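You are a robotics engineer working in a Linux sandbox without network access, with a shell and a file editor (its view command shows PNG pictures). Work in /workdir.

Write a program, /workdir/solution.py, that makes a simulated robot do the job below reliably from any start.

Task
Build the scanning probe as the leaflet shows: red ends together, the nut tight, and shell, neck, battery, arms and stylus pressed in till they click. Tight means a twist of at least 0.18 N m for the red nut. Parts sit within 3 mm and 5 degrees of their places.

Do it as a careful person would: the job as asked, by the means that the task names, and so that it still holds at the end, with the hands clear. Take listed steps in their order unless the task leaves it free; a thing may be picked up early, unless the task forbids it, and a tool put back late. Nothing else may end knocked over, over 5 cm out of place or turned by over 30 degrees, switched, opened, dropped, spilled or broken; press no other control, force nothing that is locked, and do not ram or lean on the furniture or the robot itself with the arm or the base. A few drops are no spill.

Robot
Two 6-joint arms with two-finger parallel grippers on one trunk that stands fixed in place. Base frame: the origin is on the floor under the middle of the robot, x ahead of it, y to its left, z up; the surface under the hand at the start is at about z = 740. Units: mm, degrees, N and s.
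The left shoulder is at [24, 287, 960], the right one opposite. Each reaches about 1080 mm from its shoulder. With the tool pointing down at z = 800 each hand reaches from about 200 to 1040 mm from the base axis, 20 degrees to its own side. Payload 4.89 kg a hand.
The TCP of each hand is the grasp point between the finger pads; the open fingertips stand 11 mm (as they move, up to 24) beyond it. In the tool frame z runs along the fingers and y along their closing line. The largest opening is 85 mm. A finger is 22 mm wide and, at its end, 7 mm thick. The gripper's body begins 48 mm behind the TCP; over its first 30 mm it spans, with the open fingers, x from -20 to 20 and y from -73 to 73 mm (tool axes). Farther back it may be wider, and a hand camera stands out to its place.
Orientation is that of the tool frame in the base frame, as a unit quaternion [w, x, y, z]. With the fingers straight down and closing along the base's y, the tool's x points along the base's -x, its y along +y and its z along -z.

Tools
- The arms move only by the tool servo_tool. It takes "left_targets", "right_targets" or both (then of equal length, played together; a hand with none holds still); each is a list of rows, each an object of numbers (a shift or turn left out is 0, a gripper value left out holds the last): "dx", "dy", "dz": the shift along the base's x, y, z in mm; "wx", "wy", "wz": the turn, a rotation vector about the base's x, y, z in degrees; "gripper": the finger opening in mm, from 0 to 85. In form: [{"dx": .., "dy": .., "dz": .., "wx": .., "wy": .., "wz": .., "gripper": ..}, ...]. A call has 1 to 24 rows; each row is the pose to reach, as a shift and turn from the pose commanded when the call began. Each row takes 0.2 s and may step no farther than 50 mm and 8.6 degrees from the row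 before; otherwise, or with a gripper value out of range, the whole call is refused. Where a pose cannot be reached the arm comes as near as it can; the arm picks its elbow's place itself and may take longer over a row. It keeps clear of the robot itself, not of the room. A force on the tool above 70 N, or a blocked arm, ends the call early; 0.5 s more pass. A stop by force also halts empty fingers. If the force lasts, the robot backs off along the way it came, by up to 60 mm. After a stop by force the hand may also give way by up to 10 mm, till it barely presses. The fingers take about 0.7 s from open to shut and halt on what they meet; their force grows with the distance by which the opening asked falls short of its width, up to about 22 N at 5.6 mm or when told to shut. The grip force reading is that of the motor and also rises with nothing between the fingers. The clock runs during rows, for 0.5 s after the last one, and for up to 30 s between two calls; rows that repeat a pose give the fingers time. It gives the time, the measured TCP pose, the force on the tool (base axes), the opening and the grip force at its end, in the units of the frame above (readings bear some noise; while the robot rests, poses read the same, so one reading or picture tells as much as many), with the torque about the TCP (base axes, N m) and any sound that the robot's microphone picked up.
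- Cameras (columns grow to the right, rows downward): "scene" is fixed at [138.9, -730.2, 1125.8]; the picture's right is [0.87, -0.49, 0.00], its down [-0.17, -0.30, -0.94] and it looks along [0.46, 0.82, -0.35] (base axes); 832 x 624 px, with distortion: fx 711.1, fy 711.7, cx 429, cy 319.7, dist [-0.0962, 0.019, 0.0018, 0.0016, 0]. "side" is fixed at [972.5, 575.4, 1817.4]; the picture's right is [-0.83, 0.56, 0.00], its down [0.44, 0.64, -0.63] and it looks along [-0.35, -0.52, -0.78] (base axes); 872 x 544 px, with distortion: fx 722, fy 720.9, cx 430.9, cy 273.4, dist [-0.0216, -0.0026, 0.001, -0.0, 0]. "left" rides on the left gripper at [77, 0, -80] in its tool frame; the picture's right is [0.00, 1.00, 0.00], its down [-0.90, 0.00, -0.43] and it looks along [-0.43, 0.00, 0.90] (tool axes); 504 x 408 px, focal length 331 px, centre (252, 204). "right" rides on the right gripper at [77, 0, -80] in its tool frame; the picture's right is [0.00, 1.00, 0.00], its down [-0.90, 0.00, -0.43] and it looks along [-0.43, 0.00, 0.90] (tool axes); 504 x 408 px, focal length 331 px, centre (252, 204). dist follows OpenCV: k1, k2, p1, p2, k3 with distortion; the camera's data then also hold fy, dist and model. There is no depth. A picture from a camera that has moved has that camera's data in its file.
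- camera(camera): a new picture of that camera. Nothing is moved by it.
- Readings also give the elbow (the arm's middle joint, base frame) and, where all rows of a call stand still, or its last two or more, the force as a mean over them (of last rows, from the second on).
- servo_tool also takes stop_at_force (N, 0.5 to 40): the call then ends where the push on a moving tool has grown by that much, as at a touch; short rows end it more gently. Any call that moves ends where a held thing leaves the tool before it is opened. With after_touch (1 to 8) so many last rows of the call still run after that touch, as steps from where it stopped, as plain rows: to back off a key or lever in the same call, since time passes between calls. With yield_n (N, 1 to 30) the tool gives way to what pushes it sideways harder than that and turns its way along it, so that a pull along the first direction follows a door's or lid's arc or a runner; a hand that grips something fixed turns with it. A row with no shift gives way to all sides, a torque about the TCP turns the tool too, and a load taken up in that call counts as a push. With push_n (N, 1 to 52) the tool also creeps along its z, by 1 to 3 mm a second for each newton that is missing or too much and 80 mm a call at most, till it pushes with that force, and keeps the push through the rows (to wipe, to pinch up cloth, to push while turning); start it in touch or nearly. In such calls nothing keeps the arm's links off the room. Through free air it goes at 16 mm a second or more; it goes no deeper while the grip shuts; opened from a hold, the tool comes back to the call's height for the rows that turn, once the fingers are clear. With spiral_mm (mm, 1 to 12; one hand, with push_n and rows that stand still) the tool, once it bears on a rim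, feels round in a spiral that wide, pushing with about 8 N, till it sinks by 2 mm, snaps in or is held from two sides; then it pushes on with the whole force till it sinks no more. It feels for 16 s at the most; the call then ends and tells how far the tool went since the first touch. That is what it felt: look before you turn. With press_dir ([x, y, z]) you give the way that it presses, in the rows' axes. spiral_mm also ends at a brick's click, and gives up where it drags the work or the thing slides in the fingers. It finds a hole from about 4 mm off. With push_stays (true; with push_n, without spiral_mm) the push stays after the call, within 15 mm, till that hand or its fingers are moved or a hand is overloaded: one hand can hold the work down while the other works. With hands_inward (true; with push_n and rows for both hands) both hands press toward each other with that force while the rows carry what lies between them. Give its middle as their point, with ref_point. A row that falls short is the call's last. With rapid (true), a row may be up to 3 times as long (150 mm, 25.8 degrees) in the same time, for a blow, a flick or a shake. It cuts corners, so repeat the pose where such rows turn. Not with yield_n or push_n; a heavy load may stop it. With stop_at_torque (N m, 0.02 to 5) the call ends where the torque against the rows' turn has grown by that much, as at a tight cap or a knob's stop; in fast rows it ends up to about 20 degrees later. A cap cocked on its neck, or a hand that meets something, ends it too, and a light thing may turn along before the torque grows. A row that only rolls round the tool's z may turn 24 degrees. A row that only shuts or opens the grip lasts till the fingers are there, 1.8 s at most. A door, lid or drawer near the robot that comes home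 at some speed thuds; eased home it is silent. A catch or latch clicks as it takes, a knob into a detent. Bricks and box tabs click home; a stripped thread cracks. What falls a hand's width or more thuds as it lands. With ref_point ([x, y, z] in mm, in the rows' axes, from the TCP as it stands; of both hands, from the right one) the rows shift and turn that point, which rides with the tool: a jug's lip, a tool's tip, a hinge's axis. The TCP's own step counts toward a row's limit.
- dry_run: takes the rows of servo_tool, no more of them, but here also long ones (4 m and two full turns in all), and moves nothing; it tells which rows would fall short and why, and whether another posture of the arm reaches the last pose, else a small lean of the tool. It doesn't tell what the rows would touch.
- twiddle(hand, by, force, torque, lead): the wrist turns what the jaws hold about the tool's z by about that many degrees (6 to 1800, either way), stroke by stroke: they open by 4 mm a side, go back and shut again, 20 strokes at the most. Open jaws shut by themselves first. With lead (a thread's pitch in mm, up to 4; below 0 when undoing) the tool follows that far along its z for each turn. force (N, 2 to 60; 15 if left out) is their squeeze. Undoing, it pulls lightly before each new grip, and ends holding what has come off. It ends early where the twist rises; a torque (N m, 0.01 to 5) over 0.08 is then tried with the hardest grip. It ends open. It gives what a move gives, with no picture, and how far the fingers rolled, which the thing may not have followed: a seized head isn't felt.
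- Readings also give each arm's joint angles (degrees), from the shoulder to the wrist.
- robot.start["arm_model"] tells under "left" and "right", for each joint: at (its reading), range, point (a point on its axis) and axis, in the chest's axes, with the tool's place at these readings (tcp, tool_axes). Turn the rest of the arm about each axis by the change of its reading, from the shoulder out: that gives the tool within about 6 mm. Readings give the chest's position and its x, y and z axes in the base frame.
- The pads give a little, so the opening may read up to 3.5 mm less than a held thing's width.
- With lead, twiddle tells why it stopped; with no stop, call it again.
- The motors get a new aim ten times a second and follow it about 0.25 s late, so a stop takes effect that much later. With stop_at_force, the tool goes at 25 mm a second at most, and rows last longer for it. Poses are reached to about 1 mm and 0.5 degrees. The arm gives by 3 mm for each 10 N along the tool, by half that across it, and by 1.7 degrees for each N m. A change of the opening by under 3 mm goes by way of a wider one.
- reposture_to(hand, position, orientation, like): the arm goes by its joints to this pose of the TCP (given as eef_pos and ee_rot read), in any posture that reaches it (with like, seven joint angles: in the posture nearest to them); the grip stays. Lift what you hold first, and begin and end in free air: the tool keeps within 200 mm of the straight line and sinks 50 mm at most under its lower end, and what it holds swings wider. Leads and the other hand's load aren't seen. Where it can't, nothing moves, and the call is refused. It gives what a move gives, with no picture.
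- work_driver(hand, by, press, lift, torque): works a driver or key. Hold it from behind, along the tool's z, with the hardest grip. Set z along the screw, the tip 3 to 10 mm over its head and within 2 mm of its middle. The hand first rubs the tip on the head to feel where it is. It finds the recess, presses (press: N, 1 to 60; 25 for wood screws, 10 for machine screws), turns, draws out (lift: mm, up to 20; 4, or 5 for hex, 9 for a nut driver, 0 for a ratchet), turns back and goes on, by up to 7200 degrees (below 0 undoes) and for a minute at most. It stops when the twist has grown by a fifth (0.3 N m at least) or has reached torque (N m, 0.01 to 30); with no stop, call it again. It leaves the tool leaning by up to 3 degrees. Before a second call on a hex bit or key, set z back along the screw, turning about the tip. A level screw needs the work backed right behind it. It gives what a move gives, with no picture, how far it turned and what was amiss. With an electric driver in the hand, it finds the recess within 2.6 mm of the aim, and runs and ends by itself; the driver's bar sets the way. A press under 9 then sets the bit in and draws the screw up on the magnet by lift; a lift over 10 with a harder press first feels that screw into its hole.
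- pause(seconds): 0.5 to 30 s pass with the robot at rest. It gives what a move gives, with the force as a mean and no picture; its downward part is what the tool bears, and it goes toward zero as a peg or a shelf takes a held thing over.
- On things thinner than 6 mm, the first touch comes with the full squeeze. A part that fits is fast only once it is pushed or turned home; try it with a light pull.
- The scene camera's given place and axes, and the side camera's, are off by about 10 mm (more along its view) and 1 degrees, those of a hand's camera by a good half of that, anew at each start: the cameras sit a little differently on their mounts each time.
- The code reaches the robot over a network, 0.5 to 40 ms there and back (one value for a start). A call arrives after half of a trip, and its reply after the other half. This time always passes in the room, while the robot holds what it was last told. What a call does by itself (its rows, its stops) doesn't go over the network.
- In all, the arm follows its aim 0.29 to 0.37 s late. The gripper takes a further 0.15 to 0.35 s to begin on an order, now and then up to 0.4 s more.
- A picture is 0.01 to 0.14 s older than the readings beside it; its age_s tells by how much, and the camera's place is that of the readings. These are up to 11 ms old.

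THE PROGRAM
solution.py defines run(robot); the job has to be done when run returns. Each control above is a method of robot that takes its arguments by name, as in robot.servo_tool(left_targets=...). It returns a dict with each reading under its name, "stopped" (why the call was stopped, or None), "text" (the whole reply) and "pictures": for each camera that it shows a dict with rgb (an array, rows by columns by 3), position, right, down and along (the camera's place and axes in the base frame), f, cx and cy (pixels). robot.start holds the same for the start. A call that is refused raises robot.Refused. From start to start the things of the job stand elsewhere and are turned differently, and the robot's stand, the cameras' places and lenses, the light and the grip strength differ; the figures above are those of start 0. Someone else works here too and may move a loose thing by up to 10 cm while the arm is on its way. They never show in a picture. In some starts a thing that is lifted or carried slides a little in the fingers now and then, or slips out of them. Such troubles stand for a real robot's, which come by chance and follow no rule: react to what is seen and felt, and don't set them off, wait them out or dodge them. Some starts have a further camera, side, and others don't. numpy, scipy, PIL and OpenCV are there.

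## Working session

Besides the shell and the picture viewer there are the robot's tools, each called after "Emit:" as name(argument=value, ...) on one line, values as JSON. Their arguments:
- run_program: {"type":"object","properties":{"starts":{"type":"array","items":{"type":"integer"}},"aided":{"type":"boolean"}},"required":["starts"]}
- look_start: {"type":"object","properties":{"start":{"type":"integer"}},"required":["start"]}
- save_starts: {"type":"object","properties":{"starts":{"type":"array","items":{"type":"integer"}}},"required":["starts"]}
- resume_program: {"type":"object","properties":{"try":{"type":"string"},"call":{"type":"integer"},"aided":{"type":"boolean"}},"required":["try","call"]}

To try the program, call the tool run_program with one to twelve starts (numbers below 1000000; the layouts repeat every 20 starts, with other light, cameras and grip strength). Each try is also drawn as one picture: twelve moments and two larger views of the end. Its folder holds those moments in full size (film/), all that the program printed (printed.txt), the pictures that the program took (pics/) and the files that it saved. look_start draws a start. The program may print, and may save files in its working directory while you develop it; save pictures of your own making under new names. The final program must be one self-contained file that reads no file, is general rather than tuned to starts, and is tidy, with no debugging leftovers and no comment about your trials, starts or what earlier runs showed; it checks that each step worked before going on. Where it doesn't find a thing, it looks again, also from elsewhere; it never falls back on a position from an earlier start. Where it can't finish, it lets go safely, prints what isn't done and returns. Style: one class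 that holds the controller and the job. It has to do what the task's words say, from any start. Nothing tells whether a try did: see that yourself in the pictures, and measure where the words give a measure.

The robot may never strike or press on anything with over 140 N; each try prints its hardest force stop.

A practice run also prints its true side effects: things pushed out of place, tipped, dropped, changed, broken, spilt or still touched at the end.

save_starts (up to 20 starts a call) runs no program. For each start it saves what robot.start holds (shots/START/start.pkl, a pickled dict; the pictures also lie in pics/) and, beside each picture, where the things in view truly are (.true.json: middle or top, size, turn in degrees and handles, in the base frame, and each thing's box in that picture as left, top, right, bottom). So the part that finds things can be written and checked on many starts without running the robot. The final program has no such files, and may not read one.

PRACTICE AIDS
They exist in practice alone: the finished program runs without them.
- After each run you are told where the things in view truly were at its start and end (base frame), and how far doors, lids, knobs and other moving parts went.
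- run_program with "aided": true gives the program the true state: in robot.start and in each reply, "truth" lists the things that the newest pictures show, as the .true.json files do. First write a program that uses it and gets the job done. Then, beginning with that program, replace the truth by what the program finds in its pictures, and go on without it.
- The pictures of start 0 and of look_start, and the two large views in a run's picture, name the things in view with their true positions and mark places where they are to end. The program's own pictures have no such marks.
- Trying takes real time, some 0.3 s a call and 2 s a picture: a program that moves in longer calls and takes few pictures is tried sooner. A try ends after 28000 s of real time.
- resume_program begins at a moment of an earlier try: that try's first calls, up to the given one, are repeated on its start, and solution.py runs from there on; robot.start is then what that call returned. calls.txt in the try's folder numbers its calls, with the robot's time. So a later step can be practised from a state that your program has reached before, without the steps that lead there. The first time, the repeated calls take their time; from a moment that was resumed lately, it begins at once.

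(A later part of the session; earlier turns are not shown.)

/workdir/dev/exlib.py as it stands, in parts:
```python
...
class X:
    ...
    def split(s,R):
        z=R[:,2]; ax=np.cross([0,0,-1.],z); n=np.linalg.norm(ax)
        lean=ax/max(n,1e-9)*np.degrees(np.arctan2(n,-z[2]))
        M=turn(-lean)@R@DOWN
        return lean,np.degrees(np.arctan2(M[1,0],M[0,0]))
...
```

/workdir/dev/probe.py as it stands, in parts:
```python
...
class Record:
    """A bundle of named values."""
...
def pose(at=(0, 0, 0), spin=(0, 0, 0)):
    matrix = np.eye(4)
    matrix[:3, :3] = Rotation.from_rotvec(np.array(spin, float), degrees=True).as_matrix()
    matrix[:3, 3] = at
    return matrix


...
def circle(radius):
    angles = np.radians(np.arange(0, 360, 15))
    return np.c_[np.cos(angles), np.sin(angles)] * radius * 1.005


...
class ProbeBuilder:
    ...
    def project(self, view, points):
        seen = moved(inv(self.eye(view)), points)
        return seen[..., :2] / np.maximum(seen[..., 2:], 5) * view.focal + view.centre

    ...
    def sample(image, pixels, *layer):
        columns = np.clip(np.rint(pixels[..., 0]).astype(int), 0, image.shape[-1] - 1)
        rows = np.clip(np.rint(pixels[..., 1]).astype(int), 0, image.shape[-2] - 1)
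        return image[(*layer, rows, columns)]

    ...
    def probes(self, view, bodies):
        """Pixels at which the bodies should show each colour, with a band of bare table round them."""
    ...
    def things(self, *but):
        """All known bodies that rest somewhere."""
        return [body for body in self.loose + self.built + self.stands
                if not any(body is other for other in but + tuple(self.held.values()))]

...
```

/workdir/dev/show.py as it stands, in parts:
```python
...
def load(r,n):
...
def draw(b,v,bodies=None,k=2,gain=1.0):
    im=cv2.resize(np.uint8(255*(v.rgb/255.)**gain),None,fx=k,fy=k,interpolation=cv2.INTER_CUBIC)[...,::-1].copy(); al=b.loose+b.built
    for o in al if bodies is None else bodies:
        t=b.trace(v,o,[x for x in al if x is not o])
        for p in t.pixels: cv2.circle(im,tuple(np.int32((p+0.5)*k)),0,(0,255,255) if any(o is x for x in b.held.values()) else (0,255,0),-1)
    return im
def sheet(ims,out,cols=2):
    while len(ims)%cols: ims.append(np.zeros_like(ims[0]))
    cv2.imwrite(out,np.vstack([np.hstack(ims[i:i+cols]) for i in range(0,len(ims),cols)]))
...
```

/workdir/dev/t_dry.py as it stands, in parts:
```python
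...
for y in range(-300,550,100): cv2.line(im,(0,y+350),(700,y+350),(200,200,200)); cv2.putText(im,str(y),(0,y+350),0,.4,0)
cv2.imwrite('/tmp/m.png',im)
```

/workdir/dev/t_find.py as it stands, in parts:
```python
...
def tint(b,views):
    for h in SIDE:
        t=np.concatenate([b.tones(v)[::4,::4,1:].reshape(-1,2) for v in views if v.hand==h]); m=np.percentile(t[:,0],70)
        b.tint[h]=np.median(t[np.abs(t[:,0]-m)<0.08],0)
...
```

```bash
cd /workdir/dev
cat > t_band.py <<'EOF'
from show import *
import glob
np.set_printoptions(precision=2,suppress=True,linewidth=200)
for r in sorted(glob.glob('/workdir/runs/01[457]_*')):
  r=r.split('/')[-1]; res=[]
  for f in sorted(glob.glob(f'/workdir/runs/{r}/v*.pkl'))[11:36]:
    n=int(f[-7:-4]); b,v=load(r,n); o=[o for o in b.loose if o.name=='battery' and o is not b.held[v.hand]]
    t=[t for t in v.truth if 'grey' in t['name']]
    if not o or not t or v.hand not in b.tint: continue
    o=o[0]
    if norm(o.pose[:2,3]-t[0]['centre'][:2])>3 or t[0]['tilt']>5: continue
    d=norm(o.pose[:3,3]+UP*13-v.camera[:3,3])
    if d>300 or b.fit([v],[o],others=b.things(o))<0.5: continue
    o.solids=[o.solids[0],Record(**{**vars(o.solids[1]),'side':YELLOW})]
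    px=b.probes(v,[o]).get(YELLOW)
    if px is None: continue
    tones=b.tones(v); bl=cv2.erode(tones[...,1],None)-b.tint[v.hand][0]; gr=tones[...,2]-b.tint[v.hand][1]
    top=b.probes(v,[o])[PLAIN]
    res.append((int(d),len(px),np.percentile(b.sample(bl,px),[50,80]),round(float(np.median(b.sample(gr,px))),2),round(float(np.percentile(b.sample(bl,top),10)),2)))
  res.sort(key=lambda x:x[0]); print(r,res[:1],res[-1:])
EOF
OMP_NUM_THREADS=1 python3 t_band.py | sed 's/array//g'
```

```text
014_start134 [(163, 10, ([-0.4 , -0.31]), -0.04, -0.33)] [(287, 25, ([-0.69, -0.33]), -0.07, -0.52)]
014_start135 [(154, 9, ([-1.19, -1.17]), -0.12, -0.36)] [(282, 30, ([-1.32, -0.86]), -0.1, -0.31)]
014_start136 [(154, 12, ([-1.17, -1.15]), -0.16, -0.34)] [(243, 30, ([-0.39, -0.34]), -0.05, -0.37)]
014_start137 [(155, 10, ([-1.24, -1.21]), -0.11, -0.39)] [(283, 23, ([-1.36, -1.29]), -0.05, -0.37)]
015_start138 [(154, 11, ([-1.19, -1.17]), -0.07, -0.36)] [(298, 35, ([-1.38, -1.16]), -0.06, -0.34)]
015_start139 [(155, 12, ([-1.18, -1.15]), -0.07, -0.34)] [(270, 14, ([-1.02, -0.47]), -0.09, -0.33)]
015_start140 [(154, 10, ([-1.05, -1.03]), -0.09, -0.36)] [(296, 29, ([-1.44, -0.94]), -0.06, -0.32)]
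015_start141 [(156, 12, ([-1.13, -0.97]), -0.1, -0.33)] [(285, 27, ([-1.59, -0.9 ]), -0.04, -0.34)]
017_start142 [(154, 9, ([-1.28, -1.26]), -0.08, -0.34)] [(268, 18, ([-1.17, -0.68]), -0.08, -0.38)]
017_start143 [(155, 12, ([-1.45, -1.24]), -0.05, -0.35)] [(288, 18, ([-1.16, -0.96]), -0.07, -0.35)]
017_start144 [(152, 10, ([-1.36, -1.35]), -0.03, -0.36)] [(235, 21, ([-0.7 , -0.18]), -0.11, -1.01)]
017_start145 [(187, 24, ([-1.17, -1.14]), -0.11, -0.4)] [(242, 14, ([-1.06, -1.04]), -0.12, -0.35)]
017_start5006 [(149, 6, ([-0.6 , -0.37]), -0.08, -0.33)] [(273, 21, ([-1.02, -1.  ]), -0.12, -0.33)]
017_start5007 [(280, 32, ([-0.26, -0.24]), -0.02, -1.45)] [(280, 32, ([-0.26, -0.24]), -0.02, -1.45)]
017_start5008 [(200, 21, ([-0.94, -0.06]), -0.07, -0.5)] [(242, 18, ([-0.99, -0.89]), -0.12, -0.35)]
017_start5009 [(168, 15, ([-0.3 , -0.24]), -0.05, -0.3)] [(282, 20, ([-1.23, -1.17]), -0.09, -0.32)]
```

```bash
cd /workdir/dev; cat > t_band2.py <<'EOF'
from show import *
import glob
ims=[]
for r,dd in (('014_start134',163),('017_start5009',168),('017_start5006',149),('014_start136',243),('017_start142',154),('017_start144',235)):
  for f in sorted(glob.glob(f'/workdir/runs/{r}/v*.pkl'))[11:36]:
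    n=int(f[-7:-4]); b,v=load(r,n); o=[o for o in b.loose if o.name=='battery' and o is not b.held[v.hand]]
    if not o: continue
    o=o[0]
    if int(norm(o.pose[:3,3]+UP*13-v.camera[:3,3]))!=dd: continue
    s=b.fit([v],[o],others=b.things(o))
    o.solids=[o.solids[0],Record(**{**vars(o.solids[1]),'side':YELLOW})]
    px=b.probes(v,[o]).get(YELLOW)
    im=cv2.resize(np.uint8(255*(v.rgb/255.)**0.7),None,fx=3,fy=3,interpolation=cv2.INTER_CUBIC)[...,::-1].copy()
    for p in px: cv2.circle(im,tuple(np.int32((p+0.5)*3)),1,(0,255,0),-1)
    c=np.int32(b.project(v,o.pose[:3,3]+UP*13)*3); im=np.pad(im,((400,400),(400,400),(0,0)))[c[1]+200:c[1]+600,c[0]+200:c[0]+600].copy()
    cv2.putText(im,f"{r[-4:]}:{n} {s:.2f}",(5,20),0,0.6,(255,255,255),2); ims.append(im); break
sheet(ims,'/tmp/m.png',3)
EOF
OMP_NUM_THREADS=1 python3 t_band2.py
```

```text
Traceback (most recent call last):
  File "/workdir/dev/t_band2.py", line 16, in <module>
    cv2.putText(im,f"{r[-4:]}:{n} {s:.2f}",(5,20),0,0.6,(255,255,255),2); ims.append(im); break
    ~~~~~~~~~~~^^^^^^^^^^^^^^^^^^^^^^^^^^^^^^^^^^^^^^^^^^^^^^^^^^^^^^^^^
cv2.error: OpenCV(4.12.0) :-1: error: (-5:Bad argument) in function 'putText'
> Overload resolution failed:
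>  - Layout of the output array img is incompatible with cv::Mat
>  - Expected Ptr<cv::UMat> for argument 'img'
```

View /tmp/m.png

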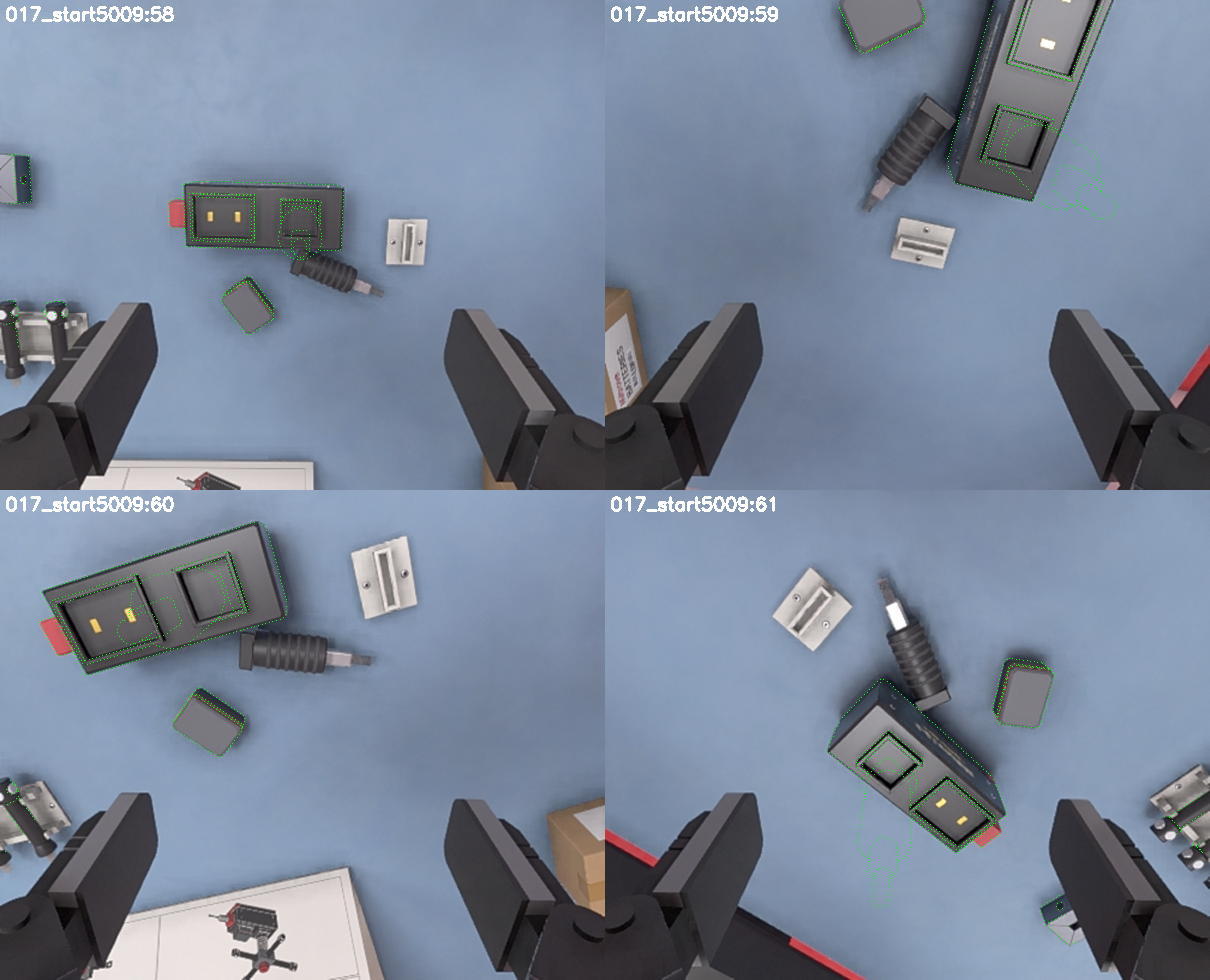

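```bash
cd /workdir/dev; grep -n "install stylus\|install arm\|LOOK" ../runs/017_start145/log.txt | tail -24 | cut -c1-60 | tr '\n' ';'; cat > t_rack.py <<'EOF'
from show import *
ims=[]
for x in sys.argv[1:]:
    r,n=x.split(':'); b,v=load(r,int(n)); ims.append(draw(b,v,bodies=[],k=1.6,gain=0.9)); cv2.putText(ims[-1],x,(5,20),0,0.6,(255,255,255),2)
sheet(ims,'/tmp/m.png',2)
EOF
```

```text
634: 736.6        LOOK 56 left shell [455.0, 142.0, 782.0] -;645: 751.2      LOOK 57 left shell [465.0, 151.0, 782.0] 90.;652: 755.0      LOOK 58 left shell [465.0, 151.0, 782.0] 90.;661: 765.5     LOOK 59 right shell [465.0, 151.0, 782.0] 91.;676: 781.4      LOOK 60 right shell [465.0, 151.0, 782.0] 91;698: 798.7      LOOK 61 right shell [465.0, 151.0, 782.0] 90;706: 798.7   > install arm;716: 810.4        LOOK 62 left shell [465.0, 151.0, 782.0] 9;728: 825.1      LOOK 63 left shell [473.0, 142.0, 782.0] 0.0;735: 830.9      LOOK 64 left shell [473.0, 142.0, 782.0] 0.0;744: 841.5     LOOK 65 right shell [473.0, 142.0, 782.0] 0.0;759: 858.3      LOOK 66 right shell [474.0, 142.0, 782.0] 0.;777: 868.7      LOOK 67 right shell [474.0, 142.0, 782.0] 1.;785: 868.7   > install arm;795: 882.4        LOOK 68 right shell [474.0, 142.0, 782.0] ;808: 897.8      LOOK 69 right shell [466.0, 133.0, 782.0] -8;815: 906.2      LOOK 70 left shell [466.0, 133.0, 782.0] -89;824: 916.2     LOOK 71 right shell [466.0, 133.0, 782.0] -89;839: 932.7      LOOK 72 right shell [466.0, 133.0, 782.0] -8;857: 942.8      LOOK 73 right shell [466.0, 133.0, 782.0] -8;865: 942.8   > install stylus;871: 948.7     LOOK 74 right shell [466.0, 133.0, 782.0] -89;884: 961.7      LOOK 75 right shell [466.0, 133.0, 782.0] -8;902: 972.3      LOOK 76 right shell [465.0, 133.0, 782.0] -8;
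```

```bash
cd /workdir/dev; OMP_NUM_THREADS=1 python3 t_rack.py 017_start145:65 017_start145:71 017_start145:74 017_start145:76
```

```text
(no output)
```

View /tmp/m.png

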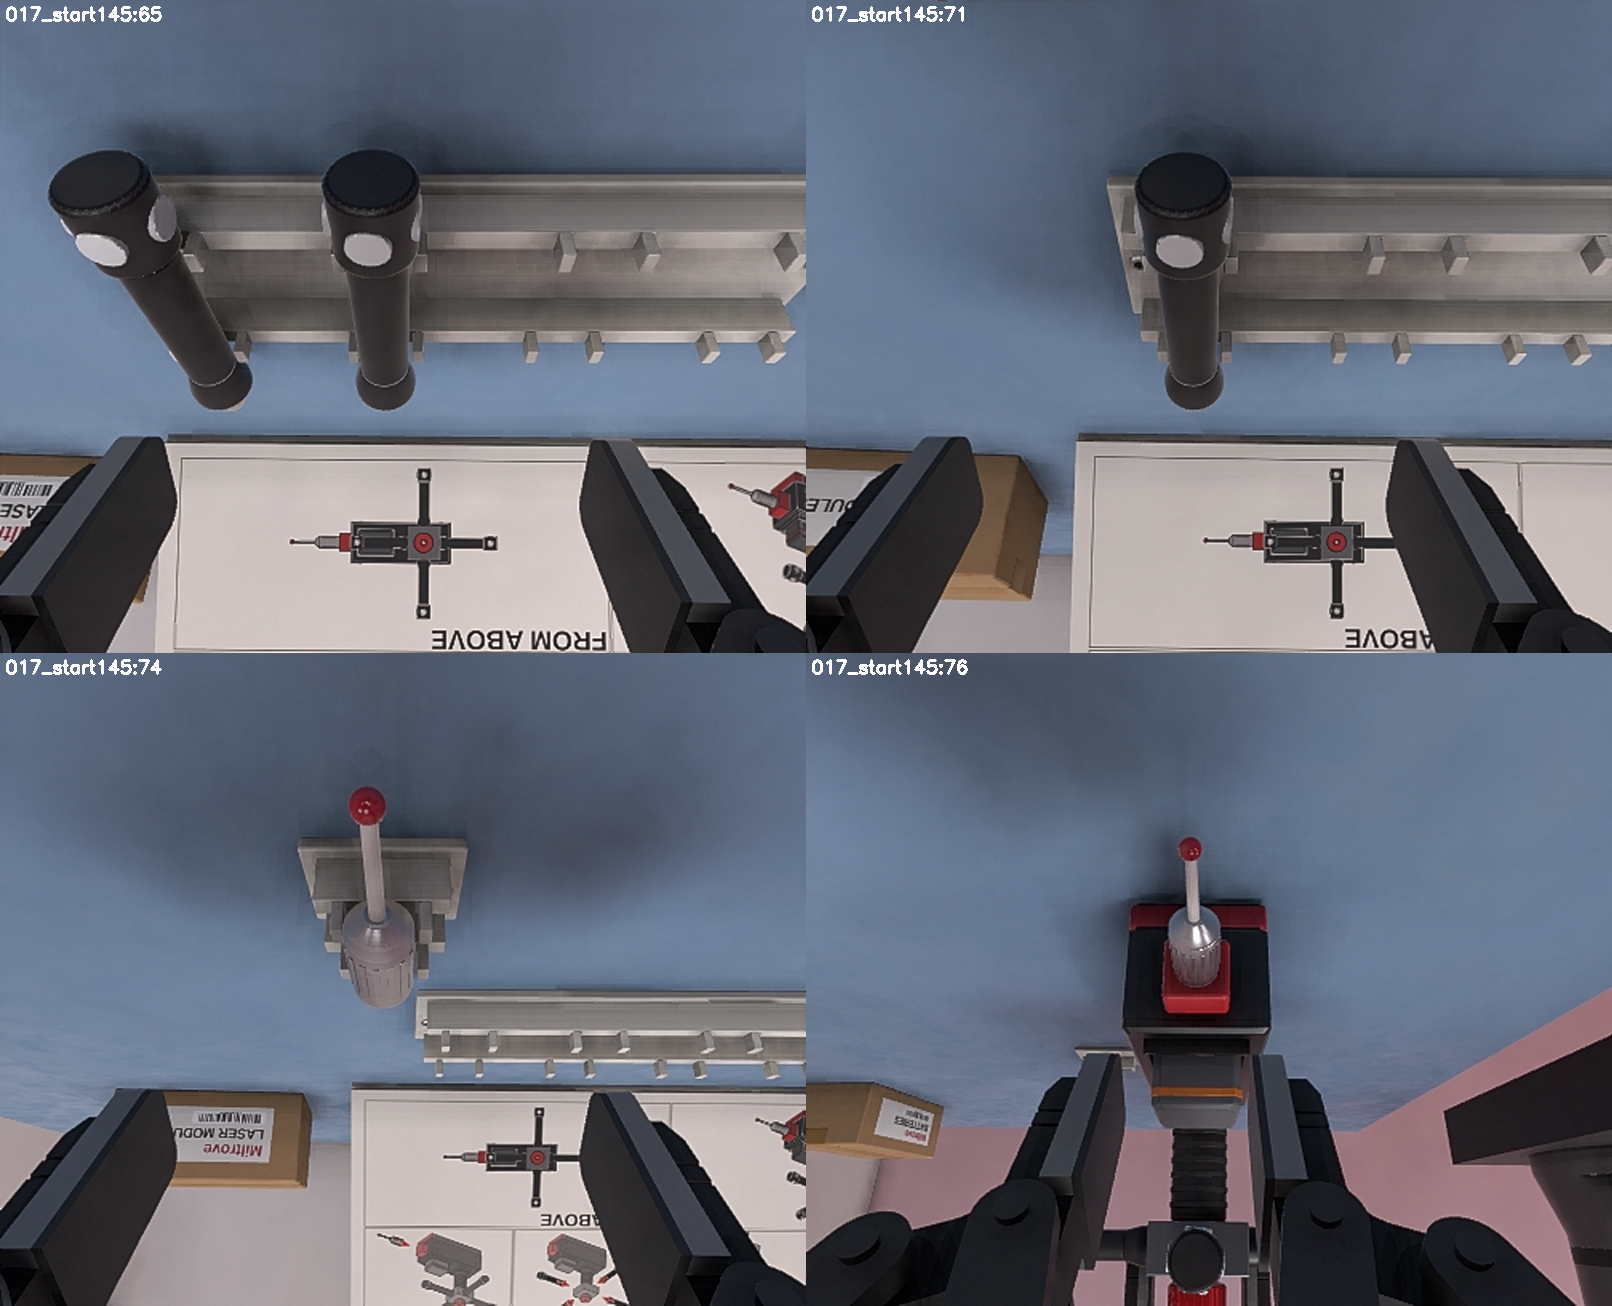

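```bash
cd /workdir/dev; awk '$1+0>=296 && $1+0<=345' ../runs/017_start5007/log.txt | sed 's/  */ /g' | cut -c1-170 | sed 's/gNone//; s/T \[[^]]*\]//' | grep -v "> " | head -40; grep -h -A1 "> check_grip" ../runs/017_start14*/log.txt | grep " fit " | awk '{s[$4]=s[$4]" "$6} END{for(k in s) print k,s[k]}'
```

```text
 298.5 . r [347.3 188.2 800.3] [ 0.2 17.9 55.6] n17  err [-0.2 0.4 -0.6] 0.3 F [-0.2 -0.6 0.2]  w 4.1 
 302.0 . r [334.5 180.5 800.8] [ 0. 57.9 108.5] n17  err [1.5 0.8 0. ] 8.8 F [ 0. -0.2 -0.3]  w 4.1 right hand REACH: row 14 (row 14: the arm wo
 302.0 ! set_down RuntimeError("the right hand can't reach [333. 180. 801.]")
 302.0 ! pick_up RuntimeError("the right hand can't reach [333. 180. 801.]")
 302.0 ! install RuntimeError("the right hand can't reach [333. 180. 801.]")
 302.8 . r [334.9 180.8 801. ] [ 0. 57.8 108.4] n1 g0 err [0.4 0.3 0.2] 0.2 F [ 0.1 0.1 -0.1]  w 4.1 
 307.3 . r [370. 182.7 792.6] [-0.3 57.8 8.5] n16  err [-0.3 0.4 0.2] 0.3 F [ 0.6 -0.5 -1.4]  w 4.1 
 308.7 . r [370.5 182.2 782. ] [-0.3 57.8 8.5] n4  err [ 0.2 -0.1 -0.2] 0.3 F [-0.3 0.1 0.5]  w 4.1 
 311.4 . r [370.4 182.5 767.8] [ 0.1 56.7 8.5] n10  err [0.1 0.2 1.6] 1.2 F [-0.2 0.9 4.4]  w 4.1 force=6.0
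 313.3 . r [370.4 182.5 767.9] [-0. 56.5 8.5] n1 g16.1 err [0.1 0.2 1.7] 1.4 F [-0.2 0.1 0.3]  w 16.2 
 314.9 . r [370.3 182.3 830.1] [ 0.1 57.8 8.5] n5  err [-0. 0. -1.1] 0.2 F [ 0.1 -0.4 0.8]  w 16.2 
 314.9 plan board left 22.2 [356.4 180.2 741.5] y-81.5 [440.4 11.6 761.2] y-89.7
 319.6 . r [ 420.6 -479.6 1022.1] [ 0.5 -0.3 0. ] n20 g85 err [0.6 0.4 2.1] 0.6 F [ 0.6 0.5 -0.5]  w 85.3 
 322.7 . l [354.8 180.5 813.3] [-0.1 -5.3 8.8] n12 g85 err [ 1.7 0.8 -1.5] 0.3 F [-0.8 0.3 0.3]  w 85.3 
 322.7 TRUTH circuit board [356. 181. 756.] 99.0 tilt 0
 322.7 LOOK 33 left
 322.7 refind 33 board 0.75 [356.1 181.3 741.5] y-82.5 d [-1.1 -0.2 0. ] [ 0. -0.1 -1. ]
 324.4 . l [354.2 181.1 800.8] [-0.2 -5.3 7.7] n4 g18 err [ 1.4 0.2 -1. ] 0.3 F [0. 1.2 0.5]  w 18.4 
 326.4 . l [352.4 181.1 777.6] [-0.1 -5.3 7.7] n7  err [-0.4 0.2 -0.6] 0.2 F [0.1 0.2 0.2]  w 18.4 force=8.0
 327.7 . l [352.4 181.1 777.7] [-0.1 -5.3 7.7] n1 g0 err [-0.4 0.2 -0.5] 0.2 F [ 0.2 -0. -0.2]  w 3.9 
 329.3 . l [352.1 181.4 791.9] [-0.1 -5.3 7.7] n5  err [-0.7 0.5 -1.3] 0.2 F [-0.1 0.4 0.4]  w 3.9 force=15.0
 329.3 < take True
 330.8 . l [352.8 180.8 799.2] [-0.2 -5.4 7.7] n4  err [ 0. -0.1 -0.5] 0.4 F [ 0.1 -0.2 -0.3]  w 3.9 
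 332.5 . l [390.7 106.6 799.6] [ 0.1 -2.9 4.5] n5  err [ 0.1 -0.9 -0.1] 0.2 F [ 0.4 0.7 -0.4]  w 3.9 
 334.1 . l [390.2 107.6 848.5] [ 0.1 -2.9 4.6] n5  err [-0.4 0.3 0.3] 0.2 F [0.4 0.2 0.3]  w 3.9 
 336.0 . l [439.2 11.1 847.2] [-0.3 -0.1 0.3] n6  err [-0.8 -0.5 -1. ] 0.3 F [ 0.5 -0.4 0.5]  w 3.9 
 337.5 . l [440. 11.9 821.2] [-0.3 -0.1 0.3] n4  err [-0. 0.3 -0.4] 0.3 F [-0.2 -0.1 -0.6]  w 3.9 
 338.9 . l [440. 11.9 821.3] [-0.3 -0.1 0.3] n4  err [-0. 0.3 -0.3] 0.3 F [0.3 0. 0.3]  w 3.9 
 338.9 TRUTH circuit board [437. 12. 785.] 90.0 tilt 5
 338.9 LOOK 34 left
 338.9 fit 34 board 1 0.30 [440.5 11.3 785. ] y-89.5 d [-0.1 -0.4 -0. ] [-0.1 -0. 0.1]
 338.9 fit 34 base 2 0.68 [439.8 12. 740.1] y-89.7 d [-0.6 0.4 0. ] [-0. -0. -0.]
 340.2 . l [440.5 11.4 820.4] [ 0.1 -0.1 0. ] n5  err [ 1. -0.9 10.7] 0.2 F [ 0.8 -0.6 -0.2]  w 3.9 force=6.0 stopped in row 3 (left hand): FORC
 341.4 . l [440.3 11.4 820.4] [ 0.2 -0.1 0. ] n11  err [ 0.8 -0.9 17.2] 0.3 F [ 0.1 -0.8 1.3]  w 3.9 force=6.0 stopped in row 3 (left hand): FORC
 342.5 . l [440.3 11.4 820.3] [ 0.2 -0.1 0. ] n5  err [ 0.8 -1.9 10.6] 0.3 F [-0.2 -0.1 0.2]  w 3.9 force=6.0 stopped in row 3 (left hand): FO
 343.7 . l [440. 11.6 820.3] [ 0.1 -0.1 0. ] n11  err [ 0.5 -1.7 17.1] 0.2 F [1.1 0.1 0.9]  w 3.9 force=6.0 stopped in row 4 (left hand): FORCE 
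 344.8 . l [440.1 11.3 820.2] [-0. -0.1 0.2] n5  err [-0.3 -1.6 10.5] 0.1 F [ 0.3 -1.7 0.2]  w 3.9 force=6.0 stopped in row 3 (left hand): FORCE 
battery  0.84 0.89 0.90 0.83
camera  0.83 0.83 0.89 0.70
nut  0.87 0.88 0.89 0.85
board  0.46 0.65 0.65 0.53
arm  0.65 0.65 0.61 0.57 0.66 0.64 0.59 0.61 0.52 0.50 0.63 0.63 0.60 0.65 0.65 0.66 0.68
hub  0.78 0.81 0.81 0.75
shell  0.56 0.52 0.40 0.41
laser  0.69 0.84 0.76 0.78
neck  0.71 0.63 0.67 0.68
stylus  0.81 0.77 0.84 0.84
```

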